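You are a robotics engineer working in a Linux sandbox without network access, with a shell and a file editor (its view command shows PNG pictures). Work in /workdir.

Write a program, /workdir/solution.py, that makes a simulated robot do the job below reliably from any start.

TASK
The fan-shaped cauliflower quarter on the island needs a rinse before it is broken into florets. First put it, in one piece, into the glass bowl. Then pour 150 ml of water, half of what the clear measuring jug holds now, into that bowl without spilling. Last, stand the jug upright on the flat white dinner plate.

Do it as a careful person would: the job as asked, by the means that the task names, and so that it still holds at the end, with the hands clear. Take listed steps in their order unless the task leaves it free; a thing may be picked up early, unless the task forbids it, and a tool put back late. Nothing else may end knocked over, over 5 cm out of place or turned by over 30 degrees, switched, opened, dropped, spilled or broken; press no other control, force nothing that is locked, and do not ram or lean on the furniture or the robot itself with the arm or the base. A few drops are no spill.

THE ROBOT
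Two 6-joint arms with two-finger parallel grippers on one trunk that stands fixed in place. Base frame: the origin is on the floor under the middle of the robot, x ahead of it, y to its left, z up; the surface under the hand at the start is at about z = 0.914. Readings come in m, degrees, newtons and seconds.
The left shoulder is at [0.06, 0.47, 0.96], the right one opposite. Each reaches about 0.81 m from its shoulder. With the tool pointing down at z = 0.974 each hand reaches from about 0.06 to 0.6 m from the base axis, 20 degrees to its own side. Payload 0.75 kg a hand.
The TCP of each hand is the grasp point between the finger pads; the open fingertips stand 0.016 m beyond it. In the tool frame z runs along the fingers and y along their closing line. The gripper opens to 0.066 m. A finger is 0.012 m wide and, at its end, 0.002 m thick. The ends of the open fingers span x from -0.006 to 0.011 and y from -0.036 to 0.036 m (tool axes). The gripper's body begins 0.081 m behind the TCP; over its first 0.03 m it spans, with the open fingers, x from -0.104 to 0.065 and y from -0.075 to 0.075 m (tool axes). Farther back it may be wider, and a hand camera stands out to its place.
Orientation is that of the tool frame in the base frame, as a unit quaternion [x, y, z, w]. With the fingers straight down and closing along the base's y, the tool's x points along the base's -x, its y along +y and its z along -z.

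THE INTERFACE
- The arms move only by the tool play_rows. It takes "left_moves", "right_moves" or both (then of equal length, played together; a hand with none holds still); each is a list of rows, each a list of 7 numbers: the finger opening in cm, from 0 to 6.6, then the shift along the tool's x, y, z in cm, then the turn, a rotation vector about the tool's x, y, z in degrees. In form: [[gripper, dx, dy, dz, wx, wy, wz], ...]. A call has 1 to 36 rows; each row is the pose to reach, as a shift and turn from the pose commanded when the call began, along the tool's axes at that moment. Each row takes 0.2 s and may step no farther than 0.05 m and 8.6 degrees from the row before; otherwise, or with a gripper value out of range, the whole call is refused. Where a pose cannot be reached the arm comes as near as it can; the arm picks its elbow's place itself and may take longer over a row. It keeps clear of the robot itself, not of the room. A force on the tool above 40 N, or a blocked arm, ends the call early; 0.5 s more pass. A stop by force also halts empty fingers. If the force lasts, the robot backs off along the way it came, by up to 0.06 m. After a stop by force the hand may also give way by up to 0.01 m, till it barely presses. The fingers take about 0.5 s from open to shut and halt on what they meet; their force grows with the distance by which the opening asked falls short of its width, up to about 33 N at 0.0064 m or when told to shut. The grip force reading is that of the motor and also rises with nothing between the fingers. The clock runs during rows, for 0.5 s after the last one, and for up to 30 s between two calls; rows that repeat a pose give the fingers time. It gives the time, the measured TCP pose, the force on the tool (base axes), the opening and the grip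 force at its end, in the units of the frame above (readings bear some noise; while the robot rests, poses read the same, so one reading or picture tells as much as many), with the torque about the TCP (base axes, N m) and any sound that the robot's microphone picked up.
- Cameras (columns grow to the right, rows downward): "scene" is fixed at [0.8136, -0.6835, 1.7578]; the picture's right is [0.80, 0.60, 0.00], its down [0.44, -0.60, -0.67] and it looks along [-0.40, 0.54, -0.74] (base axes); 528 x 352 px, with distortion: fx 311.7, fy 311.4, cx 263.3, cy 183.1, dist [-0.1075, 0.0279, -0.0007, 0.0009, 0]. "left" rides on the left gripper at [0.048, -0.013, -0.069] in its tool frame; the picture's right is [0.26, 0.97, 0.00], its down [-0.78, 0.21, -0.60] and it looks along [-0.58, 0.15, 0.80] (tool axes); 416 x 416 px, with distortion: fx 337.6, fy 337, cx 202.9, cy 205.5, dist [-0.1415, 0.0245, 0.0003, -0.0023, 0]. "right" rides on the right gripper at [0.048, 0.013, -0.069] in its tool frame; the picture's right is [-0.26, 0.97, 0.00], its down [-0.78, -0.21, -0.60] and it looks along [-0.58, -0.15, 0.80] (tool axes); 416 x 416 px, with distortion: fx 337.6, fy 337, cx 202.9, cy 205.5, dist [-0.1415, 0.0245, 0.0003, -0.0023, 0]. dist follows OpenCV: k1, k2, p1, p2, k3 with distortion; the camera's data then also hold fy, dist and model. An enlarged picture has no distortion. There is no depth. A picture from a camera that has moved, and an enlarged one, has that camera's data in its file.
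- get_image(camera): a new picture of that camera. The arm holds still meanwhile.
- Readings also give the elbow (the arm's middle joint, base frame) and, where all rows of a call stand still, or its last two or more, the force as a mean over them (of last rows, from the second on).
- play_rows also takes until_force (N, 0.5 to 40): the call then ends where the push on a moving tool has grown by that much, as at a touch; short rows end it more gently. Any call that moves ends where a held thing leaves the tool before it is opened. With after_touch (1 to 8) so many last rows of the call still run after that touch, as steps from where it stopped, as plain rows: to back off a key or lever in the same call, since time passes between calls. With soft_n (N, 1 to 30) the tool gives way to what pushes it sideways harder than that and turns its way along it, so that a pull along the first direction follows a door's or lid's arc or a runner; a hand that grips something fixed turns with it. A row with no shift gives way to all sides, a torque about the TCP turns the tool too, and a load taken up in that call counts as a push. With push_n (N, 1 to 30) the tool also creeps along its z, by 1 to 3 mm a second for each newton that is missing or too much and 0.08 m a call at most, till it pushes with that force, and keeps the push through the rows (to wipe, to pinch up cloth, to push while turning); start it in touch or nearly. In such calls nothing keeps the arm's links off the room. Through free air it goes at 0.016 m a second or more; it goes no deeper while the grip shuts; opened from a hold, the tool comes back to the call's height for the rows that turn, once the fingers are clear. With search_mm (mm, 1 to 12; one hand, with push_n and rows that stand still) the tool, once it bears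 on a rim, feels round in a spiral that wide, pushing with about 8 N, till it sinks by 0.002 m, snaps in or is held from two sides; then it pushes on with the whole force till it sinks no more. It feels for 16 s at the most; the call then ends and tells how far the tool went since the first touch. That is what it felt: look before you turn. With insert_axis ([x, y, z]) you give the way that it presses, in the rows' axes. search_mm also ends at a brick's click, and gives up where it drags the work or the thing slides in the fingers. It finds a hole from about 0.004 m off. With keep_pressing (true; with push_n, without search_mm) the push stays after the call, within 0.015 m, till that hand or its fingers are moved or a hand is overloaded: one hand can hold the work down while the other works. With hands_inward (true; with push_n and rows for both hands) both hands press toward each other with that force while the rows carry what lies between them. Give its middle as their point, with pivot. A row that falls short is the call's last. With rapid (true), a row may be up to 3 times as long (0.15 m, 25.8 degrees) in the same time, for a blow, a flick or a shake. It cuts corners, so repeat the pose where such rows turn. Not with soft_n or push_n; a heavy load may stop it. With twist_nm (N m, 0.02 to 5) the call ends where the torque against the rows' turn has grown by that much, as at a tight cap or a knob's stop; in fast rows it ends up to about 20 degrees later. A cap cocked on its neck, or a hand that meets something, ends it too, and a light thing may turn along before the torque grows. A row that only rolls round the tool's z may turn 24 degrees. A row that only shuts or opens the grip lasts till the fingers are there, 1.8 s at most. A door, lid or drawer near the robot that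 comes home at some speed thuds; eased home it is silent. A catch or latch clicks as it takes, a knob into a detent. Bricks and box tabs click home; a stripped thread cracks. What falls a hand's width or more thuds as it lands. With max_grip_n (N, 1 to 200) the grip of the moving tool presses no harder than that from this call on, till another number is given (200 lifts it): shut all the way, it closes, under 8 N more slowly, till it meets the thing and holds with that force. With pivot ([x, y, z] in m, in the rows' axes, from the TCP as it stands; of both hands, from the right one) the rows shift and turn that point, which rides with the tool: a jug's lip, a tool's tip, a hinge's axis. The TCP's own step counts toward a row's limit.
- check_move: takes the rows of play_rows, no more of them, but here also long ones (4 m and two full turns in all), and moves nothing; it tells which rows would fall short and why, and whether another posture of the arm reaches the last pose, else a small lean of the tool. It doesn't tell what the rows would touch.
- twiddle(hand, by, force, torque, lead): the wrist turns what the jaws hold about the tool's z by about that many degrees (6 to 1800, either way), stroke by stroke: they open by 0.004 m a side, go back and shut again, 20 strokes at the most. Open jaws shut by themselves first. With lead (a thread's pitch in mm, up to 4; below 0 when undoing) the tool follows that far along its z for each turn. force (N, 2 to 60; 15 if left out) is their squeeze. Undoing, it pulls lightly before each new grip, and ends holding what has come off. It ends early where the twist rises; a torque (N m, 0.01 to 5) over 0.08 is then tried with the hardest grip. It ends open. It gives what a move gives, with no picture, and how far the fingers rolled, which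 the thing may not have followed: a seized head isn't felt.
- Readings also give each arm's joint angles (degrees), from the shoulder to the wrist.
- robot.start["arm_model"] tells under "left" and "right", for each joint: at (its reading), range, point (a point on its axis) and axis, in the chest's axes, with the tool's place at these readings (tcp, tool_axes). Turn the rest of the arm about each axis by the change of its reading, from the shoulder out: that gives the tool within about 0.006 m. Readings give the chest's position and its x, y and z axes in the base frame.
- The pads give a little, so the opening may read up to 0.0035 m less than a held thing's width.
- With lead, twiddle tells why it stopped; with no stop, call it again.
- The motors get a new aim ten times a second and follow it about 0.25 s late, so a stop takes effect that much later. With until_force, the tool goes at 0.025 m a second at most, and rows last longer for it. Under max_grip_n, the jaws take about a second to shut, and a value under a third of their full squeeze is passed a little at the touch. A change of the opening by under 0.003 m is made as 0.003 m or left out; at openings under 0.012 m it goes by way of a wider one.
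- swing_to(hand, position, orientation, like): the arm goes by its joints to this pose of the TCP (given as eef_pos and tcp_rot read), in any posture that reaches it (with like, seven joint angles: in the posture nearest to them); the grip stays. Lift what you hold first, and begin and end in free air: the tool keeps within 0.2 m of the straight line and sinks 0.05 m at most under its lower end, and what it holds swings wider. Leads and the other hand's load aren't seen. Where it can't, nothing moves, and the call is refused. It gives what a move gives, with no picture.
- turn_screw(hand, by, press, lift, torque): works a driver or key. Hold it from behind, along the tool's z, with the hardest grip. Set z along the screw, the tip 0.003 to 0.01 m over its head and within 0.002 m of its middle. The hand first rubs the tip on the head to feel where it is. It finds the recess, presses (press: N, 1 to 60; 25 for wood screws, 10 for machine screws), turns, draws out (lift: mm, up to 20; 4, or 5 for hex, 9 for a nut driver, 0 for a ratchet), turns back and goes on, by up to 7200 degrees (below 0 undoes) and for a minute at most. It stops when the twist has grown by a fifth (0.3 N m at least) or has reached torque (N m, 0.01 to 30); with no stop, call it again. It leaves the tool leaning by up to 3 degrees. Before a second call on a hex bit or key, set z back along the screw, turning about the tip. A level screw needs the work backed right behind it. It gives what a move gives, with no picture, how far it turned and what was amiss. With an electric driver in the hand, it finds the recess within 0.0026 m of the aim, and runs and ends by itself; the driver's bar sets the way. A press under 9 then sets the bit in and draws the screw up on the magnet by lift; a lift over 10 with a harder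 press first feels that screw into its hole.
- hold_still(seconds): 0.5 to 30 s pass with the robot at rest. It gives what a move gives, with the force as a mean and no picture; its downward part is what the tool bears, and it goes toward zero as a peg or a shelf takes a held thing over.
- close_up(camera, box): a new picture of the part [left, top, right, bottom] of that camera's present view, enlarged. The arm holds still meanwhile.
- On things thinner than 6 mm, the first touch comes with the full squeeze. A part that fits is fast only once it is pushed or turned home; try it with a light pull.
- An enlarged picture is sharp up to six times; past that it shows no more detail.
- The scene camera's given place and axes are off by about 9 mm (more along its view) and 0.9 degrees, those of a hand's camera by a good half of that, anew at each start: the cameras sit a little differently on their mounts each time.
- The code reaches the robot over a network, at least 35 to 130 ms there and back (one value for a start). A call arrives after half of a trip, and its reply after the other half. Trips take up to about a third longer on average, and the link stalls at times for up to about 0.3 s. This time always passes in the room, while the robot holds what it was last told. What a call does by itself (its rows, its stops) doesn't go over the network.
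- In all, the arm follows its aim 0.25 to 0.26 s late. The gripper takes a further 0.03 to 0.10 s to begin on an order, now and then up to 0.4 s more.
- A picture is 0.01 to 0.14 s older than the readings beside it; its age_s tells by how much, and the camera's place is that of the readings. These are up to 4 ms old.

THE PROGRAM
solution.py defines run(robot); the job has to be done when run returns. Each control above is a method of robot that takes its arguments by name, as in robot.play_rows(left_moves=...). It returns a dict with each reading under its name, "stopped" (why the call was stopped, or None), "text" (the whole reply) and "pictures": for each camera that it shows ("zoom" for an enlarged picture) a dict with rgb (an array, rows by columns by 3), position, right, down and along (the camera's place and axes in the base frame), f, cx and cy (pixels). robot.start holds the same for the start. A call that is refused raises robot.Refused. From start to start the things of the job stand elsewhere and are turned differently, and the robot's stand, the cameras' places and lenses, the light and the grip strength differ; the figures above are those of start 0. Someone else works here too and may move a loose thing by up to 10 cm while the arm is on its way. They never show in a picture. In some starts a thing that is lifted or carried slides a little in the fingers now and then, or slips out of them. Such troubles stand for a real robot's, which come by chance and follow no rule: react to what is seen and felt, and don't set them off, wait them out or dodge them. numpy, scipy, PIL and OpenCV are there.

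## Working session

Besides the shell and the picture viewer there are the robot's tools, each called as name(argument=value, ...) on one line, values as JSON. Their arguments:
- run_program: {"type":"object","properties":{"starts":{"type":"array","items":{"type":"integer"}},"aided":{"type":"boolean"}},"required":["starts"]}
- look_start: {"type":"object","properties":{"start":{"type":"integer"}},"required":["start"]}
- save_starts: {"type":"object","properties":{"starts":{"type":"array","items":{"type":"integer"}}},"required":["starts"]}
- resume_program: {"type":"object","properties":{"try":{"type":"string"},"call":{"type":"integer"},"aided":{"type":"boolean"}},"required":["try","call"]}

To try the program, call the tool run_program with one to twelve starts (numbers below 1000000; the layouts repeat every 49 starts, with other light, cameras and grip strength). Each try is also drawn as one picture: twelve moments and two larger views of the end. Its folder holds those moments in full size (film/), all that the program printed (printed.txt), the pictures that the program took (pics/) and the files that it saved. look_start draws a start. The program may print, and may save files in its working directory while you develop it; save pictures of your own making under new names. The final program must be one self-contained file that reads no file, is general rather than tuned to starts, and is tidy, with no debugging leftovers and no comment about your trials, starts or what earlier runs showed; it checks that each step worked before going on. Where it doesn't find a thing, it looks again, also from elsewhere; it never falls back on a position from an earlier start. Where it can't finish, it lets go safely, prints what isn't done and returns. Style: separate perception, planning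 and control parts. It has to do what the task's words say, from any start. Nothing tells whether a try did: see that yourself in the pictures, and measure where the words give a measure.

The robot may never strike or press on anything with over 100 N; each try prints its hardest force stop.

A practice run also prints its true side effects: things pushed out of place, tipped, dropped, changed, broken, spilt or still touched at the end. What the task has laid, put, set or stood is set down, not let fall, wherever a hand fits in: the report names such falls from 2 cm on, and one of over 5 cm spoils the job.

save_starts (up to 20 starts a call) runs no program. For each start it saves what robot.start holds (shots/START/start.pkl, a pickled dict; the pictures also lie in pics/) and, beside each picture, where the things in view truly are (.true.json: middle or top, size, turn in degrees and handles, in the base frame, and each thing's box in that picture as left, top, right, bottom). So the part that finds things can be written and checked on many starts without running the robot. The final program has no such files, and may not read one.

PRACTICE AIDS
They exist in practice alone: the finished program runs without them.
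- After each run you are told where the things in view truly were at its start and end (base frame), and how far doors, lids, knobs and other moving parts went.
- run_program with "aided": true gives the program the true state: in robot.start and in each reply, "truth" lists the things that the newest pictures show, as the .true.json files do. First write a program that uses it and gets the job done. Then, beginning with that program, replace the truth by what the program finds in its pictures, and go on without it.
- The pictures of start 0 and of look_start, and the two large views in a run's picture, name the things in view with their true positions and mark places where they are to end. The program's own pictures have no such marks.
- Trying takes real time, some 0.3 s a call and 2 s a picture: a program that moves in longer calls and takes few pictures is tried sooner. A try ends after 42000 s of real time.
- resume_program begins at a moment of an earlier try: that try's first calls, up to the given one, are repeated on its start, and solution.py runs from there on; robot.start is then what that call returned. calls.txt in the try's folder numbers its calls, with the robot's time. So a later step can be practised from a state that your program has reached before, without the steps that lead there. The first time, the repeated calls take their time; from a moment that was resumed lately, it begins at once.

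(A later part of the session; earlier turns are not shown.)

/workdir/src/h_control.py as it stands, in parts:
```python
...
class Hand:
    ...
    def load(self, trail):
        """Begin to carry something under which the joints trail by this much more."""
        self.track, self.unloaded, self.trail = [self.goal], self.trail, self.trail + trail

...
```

```bash
cd /workdir; cat dev/dbg.py; cat dev/holds.py; cat dev/d.py; cat dev/x8.py; cat dev/mk_res.py; ls runs | tail -30
```

```text
# ======== debug hooks (dev only) ========
import time as _time, traceback as _tb, pickle as _pk
_S = {'n': 0, 'truth': None, 'space': None, 'k': 0}
_log = open('log.txt', 'w')
def L(*a, show=False):
    s = ' '.join(str(x) for x in a); _log.write(f"[{_S['n']}] {s}\n"); _log.flush()
    if show: print(f"[{_S['n']}]", s)
def mm(v): return (np.asarray(v) * 1000).round().astype(int).tolist()
def tr(name):
    for t in _S['truth'] or []:
        if name in t['name']: return (t['centre'], t['yaw'], t['tilt'], t['foot_top_z'][0])
def desc(T): return f"{T[:3,3].round(3).tolist()} yaw {yaw_of(T):.0f} tilt {tilt_of(T):.1f}"
def _wrap(cls, name):
    def deco(f):
        old = getattr(cls, name)
        setattr(cls, name, lambda self, *a, **k: f(old, self, *a, **k))
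    return deco
@_wrap(Link, 'call')
def _(old, self, control, **a):
    r = old(self, control, **a); _S['n'] += 1
    if r.get('truth'): _S['truth'] = r['truth']
    if r.get('stopped'): L('STOP', r['stopped'][:200]); print(_S['n'], r['stopped'][11:70])
    return r
@_wrap(Cameras, 'view')
def _(old, self, camera, *a):
    v = old(self, camera, *a); v.tag = f"{_S['n']:03d}{camera[0]}"
    _pk.dump(dict(pose=v.pose, focal=v.focal, centre=v.centre, lens=v.lens, doubt=v.doubt, png=cv2.imencode('.png', v.rgb)[1], hidden=np.packbits(v.hidden), truth=_S['truth'], extra={k: (h.pose, h.width, h.joints) for k, h in self.hands.items()}), open(f'v{v.tag}.pkl', 'wb'))
    return v
def _dump(view, shape, T, score):
    if not hasattr(view, 'im') or view.im.shape != view.rgb.shape:
        view.im = view.rgb[:, :, ::-1].copy(); view.im[view.hidden, 0] = 120; view.row = 0
    for c in outline_of(shape, view, T):
        for u, v in np.round(c.seen(view, T)[0]).astype(int):
            if 0 <= u < view.im.shape[1] and 0 <= v < view.im.shape[0]: view.im[v:v + 2, u:u + 2] = (0, 0, 255)
    view.row += 1; cv2.putText(view.im, f'{score:.2f}', (3, 14 + 14 * view.row), 0, .45, (0, 255, 0), 1)
    cv2.imwrite(f'o{view.tag}.jpg', view.im)
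_depth = [0]
def _fitter(name, shape_of):
    old = globals()[name]
    def f(view, *a, **k):
        _depth[0] += 1
        try: r = old(view, *a, **k)
        finally: _depth[0] -= 1
        if not _depth[0] and hasattr(view, 'tag'):
            g = a[0] if name == 'fit_quarter' else a[1]; g = g[0] if isinstance(g, list) else g
            shape = shape_of(a); _dump(view, shape, r[1], r[0]); L('  fit', view.tag, getattr(shape, '__qualname__', '').split('.')[0], f'{r[0]:.2f}', desc(r[1]), 'd', mm((r[1] - g)[:3, 3]), rotvec(r[1] @ inverse(g)).round(1).tolist())
            _pk.dump((name, g, r), open(f'f{view.tag}_{view.row}.pkl', 'wb'))
        return r
    globals()[name] = f
for _n in ('fit_near', 'fit_around', 'fit_jug', 'nudge'): _fitter(_n, lambda a: a[0])
_fitter('fit_quarter', lambda a: Quarter.outline)
_wl = water_level
def water_level(view, T, *a):
    r = _wl(view, T, *a); _dump(view, Jug.shore(r[1]), pose((inverse(upright_turn(T)) @ T)[:3, :3], apply(T, Z * r[1])), r[0]); L('  level', view.tag, f'{r[0]:.2f} {r[1]*1000:.1f} mm {Jug.volume(r[1]):.0f} ml'); return r
_pl = paleness
def paleness(*a):
    r = _pl(*a); L('  pale', round(r, 2)); return r
def _step(cls, name, show=False):
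    @_wrap(cls, name)
    def _(old, self, *a, **k):
        L(name, '...'); _S['space'] = self if isinstance(self, Workspace) else self.space
        if name != 'let_go': _S['trace'] = {'prop_up': 'quarter', 'set_down': 'jug'}.get(name)
        try: r = old(self, *a, **k)
        except Setback as e: L(name, 'SETBACK', str(e)[:120], show=False); raise
        sp = self if isinstance(self, Workspace) else self.space; h = sp.holder or getattr(self, 'hand', None)
        L(name, 'ok', f"t={sp.link.readings['time']:.0f}", '' if h is None else f"w={h.width} g={h.reading('grip_force')} err={mm((h.pose - h.goal)[:3, 3])} F={np.linalg.norm(h.reading('contact_force')):.0f} q={h.joints.round().tolist()}", r if isinstance(r, (float, bool, np.bool_)) else '', tr('quarter' if cls is QuarterJob else 'jug'), show=show)
        return r
for _n in ('step', 'done', 'prop_up', 'pinch', 'bring_over_bowl', 'lower', 'move_into_bowl', 'recover'): _step(QuarterJob, _n)
for _n in ('step', 'done', 'take', 'turn', 'lift', 'carry', 'close_in', 'tilt', 'set_down', 'let_go', 'recover'): _step(JugJob, _n)
_step(Workspace, 'survey')
@_wrap(JugJob, 'plan')
def _(old, self, *a):
    c = old(self, *a); L('plan', c.grip.arm.side, 'handle' if c.grip.carries else 'rim', c.side, desc(c.path[-1]), 'h', round(c.path[1][2, 3] - TABLE, 2)); return c
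@_wrap(Dosing, 'next_tilt')
def _(old, self, left):
    t = self.tilt; r = old(self, left); L(f'left {left:.0f} goal {self.goal:.0f} next {r and round(r,1)}', show=True); return r
@_wrap(Link, 'call')
def _(old, self, control, **a):
    r = old(self, control, **a)
    if control == 'hold_still' and a['seconds'] > 3: L('  still', tr('jug'))
    elif control == 'play_rows' and _S.get('trace'):
        h = _S['space'].hands['left' if 'left_moves' in a else 'right']; L('   >', tr(_S['trace']), 'err', mm((h.pose - h.goal)[:3, 3]))
    return r
@_wrap(QuarterJob, 'choose_hand')
def _(old, self, Q, m):
    r = old(self, Q, m); L('choose', m.__name__, r[0].side, round(gap(r[1], getattr(m, 'STRAIGHT', r[1]))[1])); return r
@_wrap(JugJob, 'adjust')
def _(old, self, seen, point, limit):
    sp = self.space; exp = self.hand.pose @ inverse(self.held); s0 = sp.cameras.scene_shift.copy(); r = old(self, seen, point, limit); J = self.hand.pose @ inverse(self.held); ref = Bowl if np.any(point) else Plate
    e = ''
    if _S['truth']:
        t, b = tr('jug'), tr('bowl' if ref is Bowl else 'plate')
        e = f"err {mm(apply(J, (.012, 0, .072)) - sp.things[ref][:3, 3] * (1, 1, 0) - t[0] + np.multiply(b[0], (1, 1, 0)))} z seen/fk {mm([apply(T, (.012, 0, .072))[2] - t[0][2] for T in (seen.pose, exp)])} yaw {wrap(yaw_of(seen.pose) - t[1]):.0f} tilt {tilt_of(seen.pose):.1f}/{t[2]}"
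    L('  REL', seen.view.tag, f"{seen.score:.2f} {e} chg {rotvec(inverse(exp) @ seen.pose).round(1).tolist()} shift {mm(sp.cameras.scene_shift - s0)[:2]} w {self.hand.width}")
    return r
@_wrap(Feeling, 'note')
def _(old, self, d, w):
    old(self, d, w); L('  feel', mm(d), w, mm(self.estimate()))
@_wrap(JugJob, 'width_at')
def _(old, self, tool):
    r = old(self, tool); L('  width', r, tr('jug')); return r
_data = open('data.pkl', 'wb')
@_wrap(Hand, 'check')
def _(old, self, reply):
    _pk.dump(dict(n=_S['n'], side=self.side, aim=self.aim, goal=self.goal, pose=self.pose, q=self.joints, f=self.reading('contact_force'), m=self.reading('wrist_torque'), w=self.width, g=self.reading('grip_force'), held=_S['space'].holder is self, stop=reply['stopped'], text=reply['text'], trail=self.trail, truth=_S['truth']), _data); _data.flush()
    return old(self, reply)
_run = run
def run(robot):
    _S['truth'] = robot.start.get('truth')
    try: _run(robot)
    except Exception: L(_tb.format_exc()); L(_tb.format_exc().strip().split('\n')[-1][:150], show=True)
@_wrap(JugJob, 'inspect')
def _(old, self, hand, carry):
    r = old(self, hand, carry); t = tr('jug')
    if t: L('  inspect err', mm((self.space.things[Jug][:3, 3] - t[0] + .012 * heading(t[1]))[:2]), round(wrap(yaw_of(self.space.things[Jug]) - t[1])), 'from', mm(apply(inverse(r @ carry.grip.tool), hand.pose[:3, 3])), round(gap(r @ carry.grip.tool, hand.pose)[1]), t)
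    return r
exec(open('dev/lib.py').read())
def holds(run):
    out=[];cur=None
    for d in data(run):
        if d['held']:
            if cur is None: cur=[]; out.append(cur)
            cur.append(d)
        else: cur=None
    return out
def T_(d,name): return next((t for t in d['truth'] or [] if name in t['name']),None)
if __name__=='__main__':
  for run in sys.argv[1:]:
    run=run.split('/')[-1]; print('==',run)
    for h in holds(run):
        q=h[0]['w']>.02; s=[]; last=None; r0=None
        for d in h:
            t=T_(d,'quarter' if q else 'jug')
            if not t: continue
            r=apply(inverse(d['pose']),t['centre'])*1000
            if r0 is None: r0=r
            v=np.r_[r-r0,d['w']*1e4]
            if last is None or np.abs(v-last).max()>4:
                s.append(f"{d['n']}:{d['w']*1000:.1f},t{t['tilt']}"+('' if last is None else '('+','.join(f'{x:.0f}' for x in v[:3])+')')); last=v
        print(' Q' if q else ' J',h[0]['side'][0],f"g{h[0]['g']:.0f}",np.round(r0).astype(int).tolist(),*s[:9])
exec(open('dev/lib.py').read())
def show(run,a,b,name='jug'):
    print('==',run)
    for d in data(run):
        if a<=d['n']<=b:
            t=next((t for t in d['truth'] or [] if name in t['name']),None)
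            tm=d['text'].split('time')[1][:9] if 'time' in d['text'] else ''
            print(d['n'],d['side'][0],tm.split('\n')[0],'w',d['w'],'g',d['g'],'tcp',d['pose'][:3,3].round(3).tolist(),'err',((d['pose']-d['goal'])[:3,3]*1000).round().astype(int).tolist(),t and (t['centre'],t['yaw'],t['tilt'],t['foot_top_z'][0]),'STOP' if d['stop'] else '')
if __name__=='__main__':
    for x in sys.argv[1:]:
        r,a,b,*n=x.split(':'); show(r,int(a),int(b),*n)
def run(robot):
    link,h,nxt=_hand(robot); out=[]; last=[None]
    def note():
        t=tr('jug'); r=t and mm(apply(inverse(h.pose),t[0])); v=np.r_[r,h.width*3000,h.reading('grip_force')/2,t[2]]
        if last[0] is None or np.abs(v-last[0]).max()>1.5:
            out.append(f"{link.readings['time']:.2f} z{h.pose[2,3]:.3f} w{h.width*1000:.1f} g{h.reading('grip_force'):.0f} {r} y{t[1]:.0f} t{t[2]} f{t[3]}".replace(', ',',')); last[0]=v
    def poll(n):
        for _ in range(n): link.call('get_image',camera=h.side); _time.sleep(.05); note()
    note()
    try:
        for k,T in enumerate(between(h.goal,nxt[0],.008,3)):
            h.follow([T],rest=0); out.append(f'step {link.readings["time"]:.2f}'); note(); poll(10 if k>=3 else 0)
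        poll(10)
    except Setback as e: note(); out.append(str(e)[:50])
    print('\n'.join(out))
# python3 dev/mk_res.py body.py run:call ...  -> dev/res.py with hand states for resuming
exec(open('dev/lib.py').read())
S={}
for x in sys.argv[2:]:
    r,n=x.split(':'); D=data(r); i=next(i for i,d in enumerate(D) if d['n']==int(n)); d=D[i]
    t=float(d['text'].split('time:')[1].split('\n')[0])
    S[t]=dict(side=d['side'],aim=d['aim'].tolist(),goal=d['goal'].tolist(),trail=d['trail'].tolist(),held=d['held'],next=[e['goal'].tolist() for e in D[i+1:i+4]])
s=shot(0); am={'arm_model':s['arm_model'],'chest position':s['chest position']}
open('dev/res.py','w').write(f"_AM={am!r}\n_ST={S!r}\n"+'''
def _hand(robot):
    link=Link(robot)
    for k,v in _AM.items(): link.readings.setdefault(k,v)
    s=_ST[min(_ST,key=lambda t:abs(t-link.readings['time']))]
    h=Hand(link,s['side']); h.opening=0; h.aim,h.goal,h.trail=(np.array(s[k]) for k in('aim','goal','trail')); h.load(0 if s['held'] else Hand.JUG_TRAIL)
    class Sp: holder=h; hands={s['side']:h}
    _S['space']=Sp; _S['truth']=robot.start.get('truth')
    return link,h,[np.array(T) for T in s['next']]
'''+open(sys.argv[1]).read())
034_start14
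034_start20
034_start23
034_start25
034_start32
034_start41
035_start14
035_start20
035_start24
035_start25
035_start32
035_start36
035_start5
035_start9
036_start50
036_start51
036_start52
036_start53
036_start54
036_start55
036_start56
036_start57
036_start58
036_start59
036_start60
036_start63
037_start54
038_start58
039_start54
040_start58
```

```bash
cd /workdir; cat src/f_arm.py; cat src/ee_cameras.py
```

```text
# ----------------------------------------------------------------------------
# Planning: reach and clearance
# ----------------------------------------------------------------------------


class Arm:
    """Closed-form kinematics of one arm, and the room that it takes up."""

    UPPER, FOREARM, HAND = np.hypot(0.3, 0.06), 0.3, 0.2
    CRANK = np.arctan2(0.06, 0.3)
    # With less reach to spare than this, a loaded arm may read its own friction as a great force.
    EASY_SPARE = 0.12
    # Balls (x, y, z, radius) that cover the gripper, in the tool frame.
    BALLS = np.array([(0, 0.025, 0, 0.012), (0, -0.025, 0, 0.012), (0, 0.032, -0.035, 0.018),
                      (0, -0.032, -0.035, 0.018), (0, 0.042, -0.07, 0.025), (0, -0.042, -0.07, 0.025),
                      (0, 0.045, -0.098, 0.032), (0, -0.045, -0.098, 0.032), (0.043, 0, -0.085, 0.022),
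                      (-0.075, 0, -0.1, 0.032), (0, 0, -0.115, 0.042), (0, 0, -0.16, 0.04),
                      (0, 0, -0.2, 0.04)])

    def __init__(self, side, start):
        model = start["arm_model"][side]
        self.side = side
        self.shoulder = np.add(start["chest position"], model["point"][1])
        self.signs = np.array([-1, 1, 1, -1, 1, -1] if side == "left" else [1] * 6)
        self.low, self.high = np.delete(np.array(model["range"], float), 2, axis=0).T

    def solve(self, poses):
        """For each pose: the joint angles (wrist bent forward), the elbow and the reach to spare."""
        poses = np.asarray(poses)
        wrist = poses[:, :3, 3] - self.HAND * poses[:, :3, 2] - self.shoulder
        span = np.linalg.norm(wrist, axis=1)
        spare = self.UPPER + self.FOREARM - span
        span = np.clip(span, 0.05, self.UPPER + self.FOREARM - 1e-5)
        swivel = np.arctan2(wrist[:, 1], wrist[:, 0])
        lean = (np.arctan2(np.hypot(wrist[:, 0], wrist[:, 1]), wrist[:, 2])
                - np.arccos((self.UPPER ** 2 + span ** 2 - self.FOREARM ** 2) / (2 * self.UPPER * span)))
        bend = np.arccos((span ** 2 - self.UPPER ** 2 - self.FOREARM ** 2) / (2 * self.UPPER * self.FOREARM))
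        forearm = Rotation.from_euler("ZY", np.column_stack([swivel, lean + bend])).as_matrix()
        M = forearm.transpose(0, 2, 1) @ poses[:, :3, :3]
        joints = np.column_stack([swivel, lean - self.CRANK, bend + self.CRANK,
                                  np.arctan2(M[:, 1, 2], M[:, 0, 2]), np.arccos(np.clip(M[:, 2, 2], -1, 1)),
                                  np.arctan2(M[:, 2, 1], -M[:, 2, 0])])
        elbow = self.shoulder + self.UPPER * (np.sin(lean)[:, None] * heading(np.degrees(swivel))
                                              + np.cos(lean)[:, None] * Z)
        return np.degrees(joints) * self.signs, elbow, spare

    def tool_poses(self, joints):
        swivel, lean, bend, *wrist = np.radians(np.asarray(joints) * self.signs).T
        upper, forearm = (Rotation.from_euler("ZY", np.column_stack([swivel, a]))
                          for a in (lean + self.CRANK, lean + bend))
        turns = (forearm * Rotation.from_euler("ZYZ", np.column_stack(wrist))).as_matrix()
        places = (self.shoulder + upper.apply(Z * self.UPPER) + forearm.apply(Z * self.FOREARM)
                  + turns[:, :, 2] * self.HAND)
        return [pose(R, p) for R, p in zip(turns, places)]

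    def postures(self, poses):
        """The two ways in which the wrist can follow the poses, as joint angles."""
        joints = self.solve(poses)[0]
        for way in (joints, joints * (1, 1, 1, 1, -1, 1) + (0, 0, 0, 180, 0, 180)):
            way = way.copy()
            way[0] = wrap(way[0])
            yield np.unwrap(way, period=360, axis=0)

    def way(self, poses, now):
        """The joint angles along the poses for an arm that begins near the angles now."""
        return min(self.postures(poses), key=lambda way: np.abs(way[0] - now).sum())

    def play(self, way):
        """The degrees by which the joints stay clear of their stops."""
        return np.minimum(way - self.low, self.high - way).min()

    def strain(self, poses, now=None, loaded=False):
        """How awkward a path is (inf if it cannot be followed), and the posture to begin it in."""
        spare = self.solve(poses)[2].min()
        cost = penalty(spare, 0.008, 0.06)
        if loaded:
            cost = 3 * penalty(spare, 0.012, self.EASY_SPARE) + 12 * penalty(spare, 0.012, 0.07)
        ways = list(self.postures(poses)) if now is None else [self.way(poses, now)]
        costs = [penalty(self.play(way), 5, 30) + 0.3 * penalty(np.abs(way[:, 4]).min(), 5 if loaded else -1, 15)
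                 + 0.1 * np.abs(way[:, 3]).max() / 180 for way in ways]
        return cost + min(costs), ways[int(np.argmin(costs))][0]

    def balls(self, poses):
        """Balls that cover the gripper and the forearm at each pose."""
        poses = np.asarray(poses)
        hand = placed_balls(poses, self.BALLS)
        wrist, elbow = hand[:, -1:], np.insert(self.solve(poses)[1], 3, 0.04, axis=1)[:, None]
        return np.concatenate([hand, wrist + (elbow - wrist) * np.linspace(0.2, 1, 5)[:, None]], axis=1)


def penalty(room, least, ample):
    """0 with ample room, rising to 1 with the least room, inf below that."""
    return np.inf if room < least else max(0.0, (ample - room) / (ample - least)) ** 2


def placed_balls(poses, balls):
    poses = np.asarray(poses)
    centres = balls[:, :3] @ poses[:, :3, :3].transpose(0, 2, 1) + poses[:, None, :3, 3]
    return np.concatenate([centres, np.broadcast_to(balls[:, 3:], centres.shape[:2] + (1,))], axis=2)


def clearance(balls, things):
    """The least gap between the balls and the things ({kind: pose}), each taken as a cone on the table."""
    x, y, z, radius = np.reshape(balls, (-1, 4)).T[:, :, None]
    cx, cy, foot, top, height = np.array([(*T[:2, 3], *kind.SOLID) for kind, T in things.items()]).T
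    beside = np.hypot(x - cx, y - cy) - foot - (top - foot) * np.clip((z - TABLE) / height, 0, 1)
    above = z - TABLE - height
    outside = np.hypot(np.maximum(beside, 0), np.maximum(above, 0))
    return float(np.min(outside + np.minimum(np.maximum(beside, above), 0) - radius))


def separation(balls, others):
    a, b = np.reshape(balls, (-1, 1, 4)), np.reshape(others, (1, -1, 4))
    return float(np.min(np.linalg.norm(a[..., :3] - b[..., :3], axis=2) - a[..., 3] - b[..., 3]))


def without(things, kind):
    return {k: T for k, T in things.items() if k is not kind}


def tool_cost(arm, poses, things, now=None, loaded=False):
    """The cost of taking the tool along the poses (inf if it cannot be done), and the posture to begin in."""
    cost, posture = arm.strain(poses, now, loaded)
    if np.isfinite(cost):
        cost += penalty(clearance(arm.balls(poses), things), 0.012, 0.045)
    return cost, posture


def free_route(arm, start, now, goal, posture, things, other_arm):
    """Legs through free air to a goal in a given posture: (pose, None) goes straight, (pose, joints) swings."""
    def room(poses):
        balls = arm.balls(poses)
        return min(clearance(balls, things), separation(balls, other_arm) - 0.02,
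                   np.min(balls[..., 2] - balls[..., 3]) - TABLE)

    def straight(A, B, joints):
        """The joints at the end of a straight move; None if it is blocked or comes nearer to things than its ends."""
        path = through([A, B], 0.02, 5)
        way, spare = arm.way(path, joints), arm.solve(path)[2]
        followed = (spare.min() > min(0.002, spare[0] - 0.001) and arm.play(way) > min(0, arm.play(way[0]) - 1)
                    and np.abs(np.diff(way, axis=0)).max() < 30)
        return way[-1] if followed and room(path) > min(0.035, room([A]) - 0.005, room([B]) - 0.005) else None

    def exits(T, joints):
        """Short moves from a pose, upwards and towards the shoulder: (length, pose, joints)."""
        inwards = unit((arm.shoulder - T[:3, 3]) * (1, 1, 0))
        for length, way in itertools.product(np.arange(0.04, 0.25, 0.04), (Z + 0.4 * inwards, 0.5 * Z + inwards)):
            U = shifted(T, length * way)
            if (end := straight(T, U, joints)) is not None:
                yield length, U, end
        yield 0.0, T, joints

    end = straight(start, goal, now) if gap(start, goal)[0] < 0.15 else None
    if end is not None and np.abs(end - posture).max() < 30:
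        return [(goal, None)]
    pairs = sorted(itertools.product(exits(start, now), exits(goal, posture)), key=lambda p: p[0][0] + p[1][0])
    for margin, ((up, A, first), (down, B, last)) in itertools.product((0.045, 0.025), pairs):
        if room(arm.tool_poses(np.linspace(first, last, 30))) > margin:
            return [(A, None)] * bool(up) + [(B, last)] + [(goal, None)] * bool(down)
    return None


def viewpoints(arm, camera, point, distance, things, other_arm, like=None):
    """Tool poses, with postures, from which the hand's camera has a clear view of the point; best first.

    Postures near the one to be like are favoured.
    """
    options, outward = [], bearing(point - arm.shoulder)
    favoured, weight = (outward, 0.0013) if like is None else (bearing(arm.tool_poses([like])[0][:3, 2]), 0.01)
    for aside, pitch, far in itertools.product(range(-90, 91, 15), (65, 75, 85), (1.0, 1.25, 1.6)):
        T = aimed(outward + aside, pitch, np.zeros(3))
        eye = T @ camera @ pose(rotation(X * 7))
        T = shifted(T, point - eye[:3, 3] - distance * far * eye[:3, 2])
        cost, posture = arm.strain([T], like)
        balls = arm.balls([T])
        sight = np.insert(point - np.outer(np.linspace(0.02, distance * far, 12), eye[:3, 2]), 3, 0, axis=1)
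        cost += (penalty(clearance(balls, things), 0.035, 0.07) + penalty(separation(balls, other_arm), 0.07, 0.14)
                 + 2 * penalty(separation(sight, other_arm), -0.05, 0.07) + 0.5 * (far - 1))
        cost += 0.02 * abs(pitch - 75) + weight * abs(wrap(outward + aside - favoured))
        if np.isfinite(cost):
            options.append((cost, T, posture))
    return [option[1:] for option in sorted(options, key=lambda option: option[0])]


class Cameras:
    """Takes pictures and gives them as Views in the frame in which the hands move."""

    def __init__(self, link, hands):
        self.link, self.hands = link, hands
        self.scene_shift = np.zeros(3)
        self.wide = {name: View(picture) for name, picture in link.readings["pictures"].items()}
        self.scene = self.wide["scene"].pose
        self.mount_error = {side: camera_mount_error(self.wide[side], hand.pose) for side, hand in hands.items()}
        self.on_tool = {side: self.mount_error[side] @ inverse(hand.pose) @ self.wide[side].pose
                        for side, hand in hands.items()}

    def present(self, camera):
        """A View that has the camera's present pose."""
        self.wide[camera].pose = (shifted(self.scene, self.scene_shift) if camera == "scene"
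                                  else self.hands[camera].pose @ self.on_tool[camera])
        return self.wide[camera]

    def faces(self, camera, point):
        wide = self.present(camera)
        return wide.frames(wide.project(point), 15)

    def box(self, camera, point, radius):
        """The part of the camera's picture that shows a ball around the point."""
        wide = self.present(camera)
        half = wide.size / wide.size[1] * np.clip(radius * wide.scale(point), wide.size[1] / 12, wide.size[1] / 2)
        middle = np.clip(wide.project(point), half, wide.size - half)
        return np.concatenate([middle - half, middle + half]).astype(int).tolist()

    def view(self, camera, point=None, radius=None):
        """A new picture, enlarged around the point if one is given."""
        if point is None:
            picture = self.link.call("get_image", camera=camera)["pictures"][camera]
        else:
            picture = self.link.call("close_up", camera=camera, box=self.box(camera, point, radius))["pictures"]["zoom"]
        if camera == "scene":
            view = View(picture)
            view.pose = shifted(view.pose, self.scene_shift)
        else:
            view, tool = View(picture, (0.005, 3.0)), self.hands[camera].pose
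            view.pose = tool @ self.mount_error[camera] @ inverse(tool) @ view.pose
            for corners in finger_solids(self.hands[camera].width):
                view.hide_solid(apply(tool, corners))
        for hand in self.hands.values():
            if hand.side != camera:
                view.hide_arm(hand.balls())
        return view
```

```bash
cd /workdir; python3 dev/holds.py runs/036_start5[0-9] runs/036_start6* 2>&1 | cut -c1-260
```

```text
== 036_start50
 Q l g9 [-10, -9, 79] 51:30.7,t55 53:30.7,t56(4,-1,0) 56:30.7,t56(9,-4,1) 63:30.7,t57(4,-1,2) 66:65.8,t65(-5,1,16)
 J r g27 [28, -68, 45] 154:10.1,t2 160:10.1,t6(15,-5,7) 168:9.6,t0(9,-2,5)
 J r g27 [38, -69, 47] 205:9.6,t4
 J r g27 [44, -72, 52] 251:9.6,t1 262:9.9,t0(1,4,1)
 J r g20 [97, -22, 82] 299:0.0,t0 300:28.1,t0(1,-0,-0)
 J l g27 [26, 84, 21] 331:9.9,t2 336:10.1,t6(12,-14,4) 347:9.6,t44(0,-8,3) 353:9.6,t4(11,-13,4) 364:9.6,t45(-1,-9,5) 370:9.6,t8(13,-13,7) 381:9.6,t44(2,-8,8) 387:9.3,t12(17,-15,13) 399:9.3,t10(11,-13,14)
 J r g28 [44, -74, 48] 437:9.6,t4 443:9.6,t2(0,4,-3)
== 036_start51
 Q l g9 [-16, -14, 70] 47:30.8,t54 48:30.8,t54(6,-1,-0) 53:30.8,t56(13,-2,2) 61:30.8,t56(9,-1,2) 66:65.9,t61(8,7,24)
 J r g32 [14, 73, 25] 122:9.7,t2 128:9.7,t8(27,0,9)
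 J l g33 [44, 77, 37] 171:9.7,t2 178:9.7,t0(4,-0,-2) 192:9.7,t47(-10,-3,-5) 194:9.4,t64(-16,-5,-6) 196:9.4,t1(3,1,-2) 207:9.4,t48(-10,-3,-6) 211:9.4,t68(-16,-6,-7) 213:9.4,t1(3,0,-2) 225:9.4,t4(-9,9,-11)
 J r g33 [20, -85, 20] 270:9.4,t3
== 036_start52
 Q l g8 [-7, -7, 80] 46:30.9,t55 62:66.0,t52(-6,9,7)
 J l g33 [21, 74, 35] 122:9.5,t2 140:9.5,t46(5,-0,0) 172:8.8,t5(11,-3,6) 189:8.8,t5(9,-4,10)
 J r g33 [46, -76, 27] 222:9.5,t12 227:9.5,t12(2,0,-5)
== 036_start53
 Q l g8 [-6, -7, 79] 48:30.5,t55 66:65.5,t51(4,17,11)
 J r g33 [25, 77, 36] 96:9.5,t0 101:9.5,t6(3,5,-7)
 J r g33 [30, -75, 30] 141:9.8,t5 147:9.8,t5(-10,-10,-6) 160:9.5,t46(-6,-10,-5) 176:9.5,t46(0,-11,-1) 182:9.5,t27(-0,-11,5) 194:9.5,t42(6,-10,3) 203:9.5,t5(-2,-11,3) 216:9.2,t9(-2,-7,6)
== 036_start54
 Q l g9 [-7, -6, 81] 46:30.8,t54 60:30.8,t55(4,-0,1) 61:65.8,t59(1,4,15)
 J r g24 [97, 3, 82] 97:0.0,t0 98:27.9,t0(0,-0,-0)
 J l g33 [25, 72, 34] 187:9.6,t2 212:9.6,t43(4,7,2) 218:9.6,t3(3,0,1) 232:9.7,t2(7,-1,-2) 233:9.6,t45(7,7,-0) 239:9.5,t3(5,0,-2) 250:9.5,t45(6,7,-0) 255:9.4,t3(6,1,-2) 274:9.4,t46(12,7,4)
 J r g33 [44, -79, 27] 332:9.4,t5 343:9.4,t5(5,2,-2)
== 036_start55
 Q l g9 [-14, -10, 80] 53:31.2,t54 58:31.2,t54(7,-5,-0) 70:66.0,t61(3,-1,17)
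 J r g22 [37, -76, 33] 105:10.3,t2
 J l g21 [39, 80, 17] 149:10.2,t5 153:10.0,t7(4,-16,2) 164:9.7,t46(-4,-7,4) 168:9.8,t4(-0,-15,3) 178:9.7,t46(-4,-6,4) 182:9.6,t5(-0,-15,4) 194:9.7,t4(-6,-1,1) 199:9.7,t4(-1,2,-1)
 J r g21 [32, -77, 35] 235:9.6,t2
== 036_start56
 Q l g8 [-10, -7, 78] 45:31.5,t54 63:66.1,t54(3,10,9)
 J l g31 [20, 70, 30] 126:9.5,t2 142:9.9,t1(4,-1,0) 143:9.9,t45(6,4,1) 147:9.5,t62(7,5,2) 149:9.5,t2(3,-2,-0) 160:9.5,t46(6,3,1) 164:9.5,t1(3,-1,-1) 175:9.5,t46(6,4,1) 178:9.5,t1(10,-2,3)
 J r g32 [26, -80, 33] 231:9.5,t2 236:9.5,t4(7,0,-0)
== 036_start57
 Q l g9 [5, -7, 77] 49:31.4,t55 53:31.4,t55(0,4,-0) 65:66.1,t53(4,16,15)
 J r g33 [26, -69, 30] 120:9.5,t2 126:9.5,t6(4,-11,3)
 J l g32 [49, 88, 25] 163:9.5,t5 169:9.5,t7(-6,6,3) 180:8.4,t49(-9,-5,17) 182:0.0,t139(566,779,284) 183:28.0,t86(559,911,147)
== 036_start58
 Q l g8 [-10, -6, 78] 52:30.8,t54 56:30.5,t54(5,-4,-1) 66:65.5,t62(-4,4,17)
 J r g22 [31, -80, 23] 100:10.6,t4
 J l g22 [35, 64, 40] 146:10.1,t7 152:10.9,t14(7,-13,17) 153:0.0,t58(149,-97,40) 154:28.0,t154(769,-193,483)
== 036_start59
 Q l g8 [-5, -6, 80] 47:31.4,t55 57:31.4,t55(4,0,1) 61:65.9,t62(-1,5,17)
 J r g30 [22, 74, 29] 118:9.6,t1 124:9.6,t7(17,-0,12)
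 J l g30 [28, 77, 32] 161:9.6,t2 207:9.6,t47(3,3,4)
 J r g32 [20, -83, 23] 265:9.3,t1
== 036_start60
 Q l g9 [-7, -11, 77] 44:31.1,t54 48:30.9,t56(5,0,1) 51:31.1,t57(9,4,2) 61:65.9,t58(11,10,15)
 J r g23 [3, -69, 23] 91:9.9,t1 97:10.5,t8(12,-7,16) 103:9.7,t9(7,-3,14)
 J r g23 [37, -75, 45] 140:10.3,t0 144:10.3,t2(-8,1,-2) 148:10.3,t2(-8,6,-1)
 J l g24 [32, 82, 24] 184:9.9,t1 190:10.1,t3(8,-0,4) 201:9.7,t54(-5,-4,-0) 205:9.2,t90(-7,-10,-1) 207:9.2,t9(4,2,2) 229:9.2,t1(-0,3,-4)
== 036_start63
 Q l g9 [28, -7, 74] 44:30.7,t53 47:30.7,t53(5,-1,-1) 56:30.7,t57(9,-0,-3) 65:65.5,t53(8,9,2)
 J l g23 [37, 76, 29] 124:9.9,t2 130:0.0,t1(26,-48,54) 131:28.1,t0(26,-47,56)
 J l g23 [46, 71, 43] 193:9.9,t10 210:0.0,t86(97,96,22) 211:28.1,t86(104,100,25)
```

```bash
cd /workdir; for s in 57 58 63; do echo == $s; grep -v "fit \|  >" runs/036_start$s/log.txt | grep -n -i "lift\|carry\|tilt\|STOP\|SETBACK\|plan\|width\|still\|left " | cut -c1-230 | head -32; done
```

```text
== 57
8:[12] choose Cradle left 0
16:[33] choose Pinch left 8
35:[73] plan right rim None [0.52, -0.081, 0.914] yaw 127 tilt 0.0 h 0.0
38:[77] plan right rim None [0.507, -0.079, 0.914] yaw 127 tilt 0.0 h 0.0
41:[84]   width 0.0056 ([0.499, -0.061, 0.987], 96.0, 1, 0.913)
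43:[84] plan right rim None [0.505, -0.08, 0.914] yaw 127 tilt 0.0 h 0.0
52:[93] plan right handle None [0.449, -0.045, 0.914] yaw -150 tilt 0.0 h 0.07
55:[97] plan right handle None [0.452, -0.036, 0.914] yaw -150 tilt 0.0 h 0.07
58:[107]   width 0.0064 ([0.495, -0.069, 0.987], 126.0, 0, 0.914)
60:[113]   width 0.0087 ([0.495, -0.068, 0.987], 126.0, 0, 0.914)
62:[119]   width 0.0098 ([0.494, -0.07, 0.988], 125.0, 1, 0.913)
64:[119] lift ...
65:[123] lift ok t=181 w=0.0095 g=33.0 err=[1, -1, -1] F=5 q=[59.0, 19.0, 77.0, -47.0, 42.0, 55.0]  ([0.493, -0.073, 1.054], 122.0, 1, 0.98)
66:[124] plan right handle None [0.453, -0.056, 0.914] yaw -150 tilt 0.0 h 0.07
67:[124] carry ...
68:[129] carry ok t=192 w=0.0095 g=32.7 err=[0, 0, -1] F=23 q=[29.0, 12.0, 87.0, 60.0, 76.0, -98.0]  ([0.443, -0.065, 1.05], -157.0, 5, 0.97)
77:[140] plan left handle 225 [0.324, -0.012, 0.966] yaw -135 tilt 0.0 h 0.07
80:[144] plan left handle 225 [0.312, -0.011, 0.966] yaw -135 tilt 0.0 h 0.07
83:[152]   width 0.0059 ([0.446, -0.072, 0.987], -158.0, 1, 0.914)
85:[156]   width 0.009 ([0.444, -0.073, 0.987], -159.0, 0, 0.914)
87:[162]   width 0.0104 ([0.443, -0.072, 0.987], -157.0, 0, 0.914)
89:[162] lift ...
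90:[166] lift ok t=251 w=0.0095 g=33.2 err=[0, 0, -2] F=15 q=[65.0, 23.0, 70.0, -14.0, 26.0, 10.0]  ([0.434, -0.059, 1.047], -149.0, 7, 0.965)
91:[167] plan left handle 225 [0.301, 0.001, 0.966] yaw -135 tilt 0.0 h 0.07
92:[167] carry ...
93:[170] carry ok t=259 w=0.0095 g=33.0 err=[0, 0, 0] F=21 q=[86.0, 16.0, 85.0, -61.0, 50.0, 71.0]  ([0.297, 0.006, 1.041], -127.0, 6, 0.962)
96:[178]   REL 178s 0.64 err [7, -4, -9] z seen/fk [-15, -4] yaw -4 tilt 6.2/6 chg [-6.4, -0.3, 4.1] shift [11, -14] w 0.0095
97:[178] left 314 goal 164 next 64.0
98:[178] tilt ...
99:[182] STOP stopped in row 17 (left hand): the held thing left the tool; the commanded pose is now the measured one
100:[182] tilt SETBACK stopped in row 17 (left hand): the held thing left the tool; the commanded pose is now the measured one
101:[182] step SETBACK stopped in row 17 (left hand): the held thing left the tool; the commanded pose is now the measured one
== 58
8:[12] choose Cradle left 0
16:[35] choose Pinch left 0
35:[74] plan right handle None [0.4, -0.067, 0.914] yaw -150 tilt 0.0 h 0.07
38:[78] plan right handle None [0.405, -0.053, 0.914] yaw -150 tilt 0.0 h 0.07
41:[88]   width 0.0064 ([0.502, -0.098, 0.987], -173.0, 0, 0.914)
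43:[93]   width 0.0087 ([0.503, -0.097, 0.987], -173.0, 0, 0.914)
45:[99]   width 0.0101 ([0.503, -0.097, 0.986], -173.0, 0, 0.914)
47:[99] lift ...
48:[101] lift ok t=140 w=0.0106 g=21.8 err=[-1, 0, 0] F=4 q=[27.0, 10.0, 91.0, 60.0, 62.0, -90.0]  ([0.5, -0.107, 1.049], -178.0, 4, 0.968)
49:[102] plan right handle None [0.398, -0.055, 0.914] yaw -150 tilt 0.0 h 0.07
50:[102] carry ...
51:[106] carry ok t=146 w=0.0109 g=22.3 err=[0, 1, -1] F=19 q=[33.0, 5.0, 98.0, 61.0, 74.0, -100.0]  ([0.389, -0.067, 1.048], -158.0, 4, 0.968)
60:[117] plan left handle 225 [0.306, -0.012, 0.966] yaw -135 tilt 0.0 h 0.07
63:[121] plan left handle 225 [0.32, -0.011, 0.966] yaw -135 tilt 0.0 h 0.07
66:[131]   width 0.0067 ([0.399, -0.066, 0.987], -158.0, 0, 0.914)
68:[137]   width 0.0092 ([0.399, -0.066, 0.987], -158.0, 0, 0.914)
70:[145]   width 0.0104 ([0.4, -0.066, 0.986], -158.0, 0, 0.914)
72:[145] lift ...
73:[149] lift ok t=207 w=0.0104 g=22.5 err=[0, 0, -1] F=19 q=[67.0, 18.0, 79.0, -19.0, 26.0, 18.0]  ([0.396, -0.064, 1.035], -151.0, 7, 0.952)
74:[150] plan left handle 225 [0.327, 0.002, 0.966] yaw -135 tilt 0.0 h 0.07
75:[150] carry ...
76:[153] STOP stopped in row 1 (left hand): the held thing left the tool; the commanded pose is now the measured one
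77:[153] carry SETBACK stopped in row 1 (left hand): the held thing left the tool; the commanded pose is now the measured one
78:[153] step SETBACK stopped in row 1 (left hand): the held thing left the tool; the commanded pose is now the measured one
86:[184] plan left handle 105 [0.422, 0.357, 0.966] yaw 105 tilt 0.0 h 0.07
88:[187] take SETBACK the jug is not where it was
89:[187] step SETBACK the jug is not where it was
95:[215] plan left handle 105 [0.422, 0.357, 0.966] yaw 105 tilt 0.0 h 0.07
97:[218] take SETBACK the jug is not where it was
98:[218] step SETBACK the jug is not where it was
104:[246] plan left handle 105 [0.422, 0.357, 0.966] yaw 105 tilt 0.0 h 0.07
106:[249] take SETBACK the jug is not where it was
== 63
8:[12] choose Cradle left 0
16:[30] choose Pinch left 32
35:[73] plan right rim None [0.473, -0.059, 0.914] yaw -146 tilt 0.0 h 0.0
38:[77] plan right rim None [0.473, -0.056, 0.914] yaw -146 tilt 0.0 h 0.0
41:[87]   width 0.0058 ([0.472, -0.071, 0.987], -83.0, 0, 0.914)
43:[87] plan right rim None [0.473, -0.056, 0.914] yaw -146 tilt 0.0 h 0.0
52:[96] plan left handle 225 [0.485, 0.023, 0.966] yaw -135 tilt 0.0 h 0.07
55:[100] plan left handle 225 [0.485, 0.015, 0.966] yaw -135 tilt 0.0 h 0.07
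58:[111]   width 0.0064 ([0.466, -0.077, 0.987], -151.0, 0, 0.914)
60:[117]   width 0.0099 ([0.465, -0.078, 0.987], -150.0, 0, 0.914)
62:[123]   width 0.0099 ([0.467, -0.077, 0.987], -150.0, 1, 0.914)
64:[123] lift ...
65:[127] lift ok t=210 w=0.0099 g=23.0 err=[-1, -1, -1] F=6 q=[64.0, 30.0, 61.0, -19.0, 32.0, 15.0]  ([0.46, -0.071, 1.051], -145.0, 3, 0.975)
66:[128] plan left handle 225 [0.485, 0.024, 0.966] yaw -135 tilt 0.0 h 0.07
67:[128] carry ...
68:[130] STOP stopped in row 32 (left hand): the held thing left the tool; the commanded pose is now the measured one
69:[130] carry SETBACK stopped in row 32 (left hand): the held thing left the tool; the commanded pose is now the measured one
70:[130] step SETBACK stopped in row 32 (left hand): the held thing left the tool; the commanded pose is now the measured one
78:[139] plan right rim None [0.479, -0.026, 0.914] yaw -139 tilt 0.0 h 0.0
80:[142] take SETBACK the jug is not where it was
81:[142] step SETBACK the jug is not where it was
87:[148] plan right rim None [0.477, -0.024, 0.914] yaw -139 tilt 0.0 h 0.0
90:[152] plan right rim None [0.471, -0.022, 0.914] yaw -139 tilt 0.0 h 0.0
93:[162]   width 0.0052 ([0.474, -0.033, 0.986], -103.0, 0, 0.914)
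95:[162] plan right rim None [0.482, -0.023, 0.914] yaw -139 tilt 0.0 h 0.0
104:[171] plan left handle 225 [0.49, 0.025, 0.966] yaw -135 tilt 0.0 h 0.07
107:[175] plan left handle 225 [0.484, 0.004, 0.966] yaw -135 tilt 0.0 h 0.07
110:[183]   width 0.0061 ([0.468, -0.019, 0.987], -136.0, 0, 0.914)
112:[187]   width 0.0093 ([0.467, -0.02, 0.987], -136.0, 0, 0.914)
114:[192]   width 0.0101 ([0.468, -0.019, 0.987], -136.0, 0, 0.914)
116:[192] lift ...
117:[196] lift ok t=313 w=0.0099 g=22.8 err=[0, -1, -2] F=8 q=[65.0, 26.0, 68.0, -43.0, 37.0, 45.0]  ([0.465, -0.024, 1.037], -133.0, 10, 0.948)
```

```bash
cd /workdir; cat dev/t_routes.py; cat dev/x6.py; cat dev/lib.py; cat dev/mkd.sh; cat dev/x3.py
```

```text
exec(open('dev/lib.py').read())
import time
st=shot(0); arms=[Arm(h,st) for h in('left','right')]; grips=list(Grip.every(arms)); rng=np.random.default_rng(int(sys.argv[1]))
for s in range(49):
    t=truth(s); q=t['quarter']['centre']; j=t['jug']
    W={Bowl:standing(t['bowl']['centre']),Plate:standing(t['plate']['centre']),Block:standing((q[0]+.291,q[1]-.53)),Jug:standing(np.array(j['centre'])-.012*heading(j['yaw']),j['yaw'])}
    tab=np.float32([(q[0]-.235,q[1]+.12),(q[0]-.235,-1),(1.2,-1),(1.2,q[1]+.12)])
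    if sys.argv[1]!='0':
        for _ in range(99):
            k=[Bowl,Plate,Jug][rng.integers(3)]; V=dict(W); V[k]=turned(shifted(W[k],heading(rng.uniform(0,360))*rng.uniform(.05,.1)),Z*rng.uniform(-30,30),W[k][:3,3])
            if clearance(placed_balls([V[Jug]],Jug.BALLS),without(V,Jug))>.01 and V[k][0,3]>q[0]-.235+.06 and level_distance(V[Plate][:3,3],V[Block][:3,3])>.34: W=V; break
    t0=time.time(); R=JugRoutes(grips,[g.price for g in grips],W,tab,W[Jug],np.array(shot(s)['pictures']['scene']['position'])); C=R.chain(True)
    o=[f"{c.grip.arm.side[0]}{'' if c.grip.carries else 'rim'}{'' if c.side is None else 'P'}{yaw_of(c.path[-1]):.0f}{'^' if c.path[1][2,3]>TABLE+.1 else ''}" +(f"({c.grip.arm.solve([J@c.grip.tool for J in c.path+([] if c.side is None else pouring(c.grip.arm,W[Bowl],c.side,R.TILTS))])[2].min()*1000:.0f})" if c.grip.carries else '') for c in C] if C else ['NONE']
    if sys.argv[1]=='0' or not C or time.time()-t0>4: print(s,f'{R.before[0]:.1f}',*o,f'{time.time()-t0:.0f}s',end=' | ',flush=True)

# grip trials under a weak squeeze
def run(robot):
    _S['truth'] = robot.start.get('truth')
    try: _exp(robot)
    except Exception: L(_tb.format_exc()); L(_tb.format_exc().strip().split('\n')[-1][:150], show=True)
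def _ready(job, hand, side, pitch, z, depth):
    sp = job.space; known = sp.locate(Jug)
    grip = Grip(hand.arm, aimed(side + 6 * np.sign(side), pitch, (Jug.HANDLE, 0, z)) @ pose(place=(-FINGER_MIDDLE, 0, depth)), True)
    c, posture = tool_cost(hand.arm, [grip.away(known @ grip.tool, .075), known @ grip.tool], without(sp.things, Jug))
    L('cost', c, posture)
    carry = Carry(grip, None, posture, None)
    J = job.inspect(hand, carry); job.last_rest = sp.things[Jug]
    ready = grip.away(J @ grip.tool, 0.085)
    sp.travel(hand, ready, hand.arm.way([ready], posture)[0]); job.hand, job.grip = hand, grip
    tool = job.close_in(J); hand.opening = grip.opening
    hand.reach(grip.away(tool, .035))
    return grip, tool
def _rel(job):
    c, yaw, tilt, foot = tr('jug'); J = job.jug(job.hand.pose)
    return f"w{job.hand.width*1000:.1f} t{tilt}/{tilt_of(J):.0f} y{wrap(yaw-yaw_of(J)):.0f} d{mm(apply(inverse(J), c) - (.012, 0, .072))}".replace(', ', ',')
def _trial(job, hand, side, pitch, z, depth, force):
    sp = job.space; grip, tool = _ready(job, hand, side, pitch, z, depth)
    hand.reach(tool, .008); hand.shut(force); sp.cameras.view(hand.side)
    job.offset = (tool - job.last_rest @ grip.tool)[:3, 3]; job.held = inverse(job.last_rest) @ shifted(tool, -job.offset)
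    out = [_rel(job)]; J0 = shifted(job.last_rest, Z * .055)
    hand.load(Hand.JUG_TRAIL); hand.follow([job.tool(J0)], step=.007); hand.trim(); out.append(_rel(job)); sp.cameras.view(hand.side)
    try:
        for k in range(4):
            hand.follow([job.tool(T) for T in spins(J0, (20, -20, 0))], step=.014, turn=4, rest=2); sp.link.call('hold_still', seconds=8)
            tl = [job.tool(shifted(turned(J0, -J0[:3, 1] * a, apply(J0, (0, 0, .05))), Z * a * .0006)) for a in range(0, 37, 3)]
            hand.follow(tl); sp.link.call('hold_still', seconds=4)
            if k == 3: out.append(_rel(job))
            hand.follow(tl[::-1], rest=3); hand.trim(1)
            if k in (0, 3): out.append(_rel(job))
    except Setback as e: out.append(str(e)[:60])
    sp.cameras.view(hand.side); sp.cameras.view('scene', hand.pose[:3, 3], .06)
    L(f'p{pitch} z{z} d{depth} g{hand.reading("grip_force")}', ' | '.join(out), show=True)
    hand.follow([job.tool(shifted(job.last_rest, Z * .012))], step=.005, rest=0); hand.unload()
    hand.follow([job.tool(shifted(job.last_rest, -Z * .002))], step=.003, rest=3); job.let_go()
def _sweep(job, hand, side, pitch, z):
    grip, tool = _ready(job, hand, side, pitch, z, 0); out = []
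    for d in range(-20, 25, 4):
        hand.fingers(grip.opening, 3); hand.reach(grip.away(tool, -d / 1000), .008); a = tr('jug'); hand.shut(200.0); b = tr('jug')
        if d % 8 == 0: job.space.cameras.view(hand.side)
        out.append(f"{d}:{hand.width*1000:.1f}/{a[1]:.0f}>{b[1]:.0f}")
    L(f'sweep p{pitch} z{z}', *out, show=True); job.let_go()
def _exp(robot):
    sp = Workspace(robot); sp.survey(); job = JugJob(sp); R = sp.hands['right']
    y = round(tr('jug')[1]); x = tr('jug')[0][0]
    A, B, C, D, E, F = (30, .094, -.007), (30, .106, -.003), (10, .108, -.003), (45, .088, -.004), (45, .100, -.004), (10, .094, -.003)
    if y == 170:
        _sweep(job, R, -90, 8, .085); _sweep(job, R, -90, 30, .075)
    else:
        for g in {162: (A, B, C)}.get(y, (D, E, F)): _trial(job, R, -90, *g, 18.0)
import glob, json, pickle, sys
for f in sorted(glob.glob('/workdir/src/[a-y]*.py')): exec(compile(open(f).read(),f,'exec'))
np.set_printoptions(suppress=True,linewidth=170,precision=3)
def load(f):
    p=json.load(open(f[:-4]+'.json')); p={k:(np.array(v) if isinstance(v,list) else v) for k,v in p.items()}; p['rgb']=cv2.imread(f)[:,:,::-1].copy(); return p
def shot(s): return pickle.load(open(f'/workdir/shots/{s}/start.pkl','rb'))
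def truth(s): 
    T=json.load(open(f'/workdir/shots/{s%49}/pics/000_scene.true.json'))['things']
    return {k:t for t in T for k in('quarter','bowl','jug','plate') if k in t['name'] and 'white' not in t['name']}
def draw(view,shape,T,im=None,col=(0,0,255),k=1):
    if im is None: im=cv2.resize(view.rgb[:,:,::-1],None,fx=k,fy=k,interpolation=cv2.INTER_CUBIC)
    for c in outline_of(shape,view,T):
        for p in c.seen(view,T)[0]:
            u,v=np.round((p+.5)*k-.5).astype(int)
            if 0<=u<im.shape[1] and 0<=v<im.shape[0]: im[v:v+2,u:u+2]=col
    return im
def sheet(ims,cols,out='view/a.png',k=1):
    H=max(i.shape[0] for i in ims); W=max(i.shape[1] for i in ims); t=[]
    for i in ims:
        c=np.zeros((H,W,3),np.uint8); c[:i.shape[0],:i.shape[1]]=i; t.append(c)
    while len(t)%cols: t.append(t[0]*0)
    im=np.vstack([np.hstack(t[i:i+cols]) for i in range(0,len(t),cols)])
    cv2.imwrite(out,cv2.resize(im,None,fx=k,fy=k,interpolation=cv2.INTER_AREA))
def label(im,s): cv2.putText(im,str(s),(3,14),0,.5,(0,255,0),1); return im
def vload(f, hide=True):
    d=pickle.load(open(f,'rb')); rgb=cv2.imdecode(d['png'],1)
    v=View(dict(right=d['pose'][:3,0],down=d['pose'][:3,1],along=d['pose'][:3,2],position=d['pose'][:3,3],f=d['focal'][0],fy=d['focal'][1],cx=d['centre'][0],cy=d['centre'][1],dist=d['lens'],rgb=rgb),d['doubt'])
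    if hide: v.hidden=np.unpackbits(d['hidden'])[:v.hidden.size].reshape(v.hidden.shape).astype(bool)
    v.truth=d['truth']; v.extra=d.get('extra'); return v
def data(run):
    f=open(f'/workdir/runs/{run}/data.pkl','rb'); D=[]
    while 1:
        try: D.append(pickle.load(f))
        except EOFError: return D
def jac(arm,q):
    Ts=arm.tool_poses(np.vstack([q,q+np.eye(6)*.01]))
    return np.array([np.r_[(T-Ts[0])[:3,3],np.radians(rotvec(T@inverse(Ts[0])))] for T in Ts[1:]]).T/np.radians(.01)
#!/bin/bash
cd /workdir; LC_ALL=C; cat $(ls src/*.py | LC_ALL=C sort) dev/dbg.py $1 > solution.py; python3 -c "import ast;exec(open('solution.py').read().split('# ======== debug')[0])"
def run(robot):
    _S['truth'] = robot.start.get('truth')
    try:
        space = Workspace(robot); space.survey(); job = JugJob(space); job.TRIES = 8; print(job.complete())
    except Exception: L(_tb.format_exc()); L(_tb.format_exc().strip().split('\n')[-1][:150], show=True)
```

```bash
cd /workdir; cat runs/037_start54/printed.txt | cut -c1-120 | head -50; echo; cat runs/040_start58/printed.txt | cut -c1-120 | head -50; python3 -c "
import json,glob
for t in json.load(open(glob.glob('shots/0/pics/*scene*.true.json')[0])) if isinstance(json.load(open(glob.glob('shots/0/pics/*scene*.true.json')[0])),list) else json.load(open(glob.glob('shots/0/pics/*scene*.true.json')[0])).get('things',[]):
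    if 'jug' in t['name']: print(t)
"
```

```text
14 row 1 (right hand): the held thing left the tool; the comma
125.7 z1.033 w9.7 g33 [30,80,41] y3 t0 f0.914
126.5 z1.050 w9.6 g33 [34,80,40] y6 t4 f0.92
127.3 z1.052 w9.6 g34 [33,79,40] y6 t3 f0.924
128.1 z1.056 w9.6 g33 [33,80,40] y6 t3 f0.93
128.9 z1.063 w9.6 g33 [33,79,40] y6 t2 f0.938
129.7 z1.072 w14.4 g29 [54,68,43] y11 t16 f0.907
130.6 z1.077 w9.6 g33 [40,79,38] y10 t7 f0.942
131.8 z1.087 w0.0 g25 [80,40,69] y35 t0 f0.914
stopped in row 1 (right hand): the held thing left

48 row 1 (left hand): the held thing left the tool; the comman
209.00 z1.082 w10.4 g21 [35,63,43] y-152 t6 f0.952
step 209.80
209.80 z1.082 w10.4 g22 [36,61,44] y-150 t7 f0.947
step 210.60
step 211.30
211.30 z1.080 w10.4 g22 [38,59,43] y-146 t8 f0.943
step 212.10
step 213.90
213.90 z1.080 w10.4 g22 [40,59,44] y-143 t8 f0.941
step 215.80
step 217.70
217.70 z1.074 w10.4 g22 [41,57,45] y-140 t9 f0.932
217.70 z1.074 w10.4 g22 [41,57,47] y-140 t9 f0.93
220.10 z1.075 w0.0 g17 [823,-198,516] y1 t69 f-0.033
stopped in row 1 (left hand): the held thing left 
{'name': 'measuring jug', 'centre': [0.386, -0.06, 0.986], 'size': [0.173, 0.12, 0.145], 'yaw': 2.0, 'tilt': 0, 'foot_top_z': [0.914, 1.059], 'handles': [[0.466, -0.058, 0.994]], 'box': [251, 142, 298, 192]}
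```

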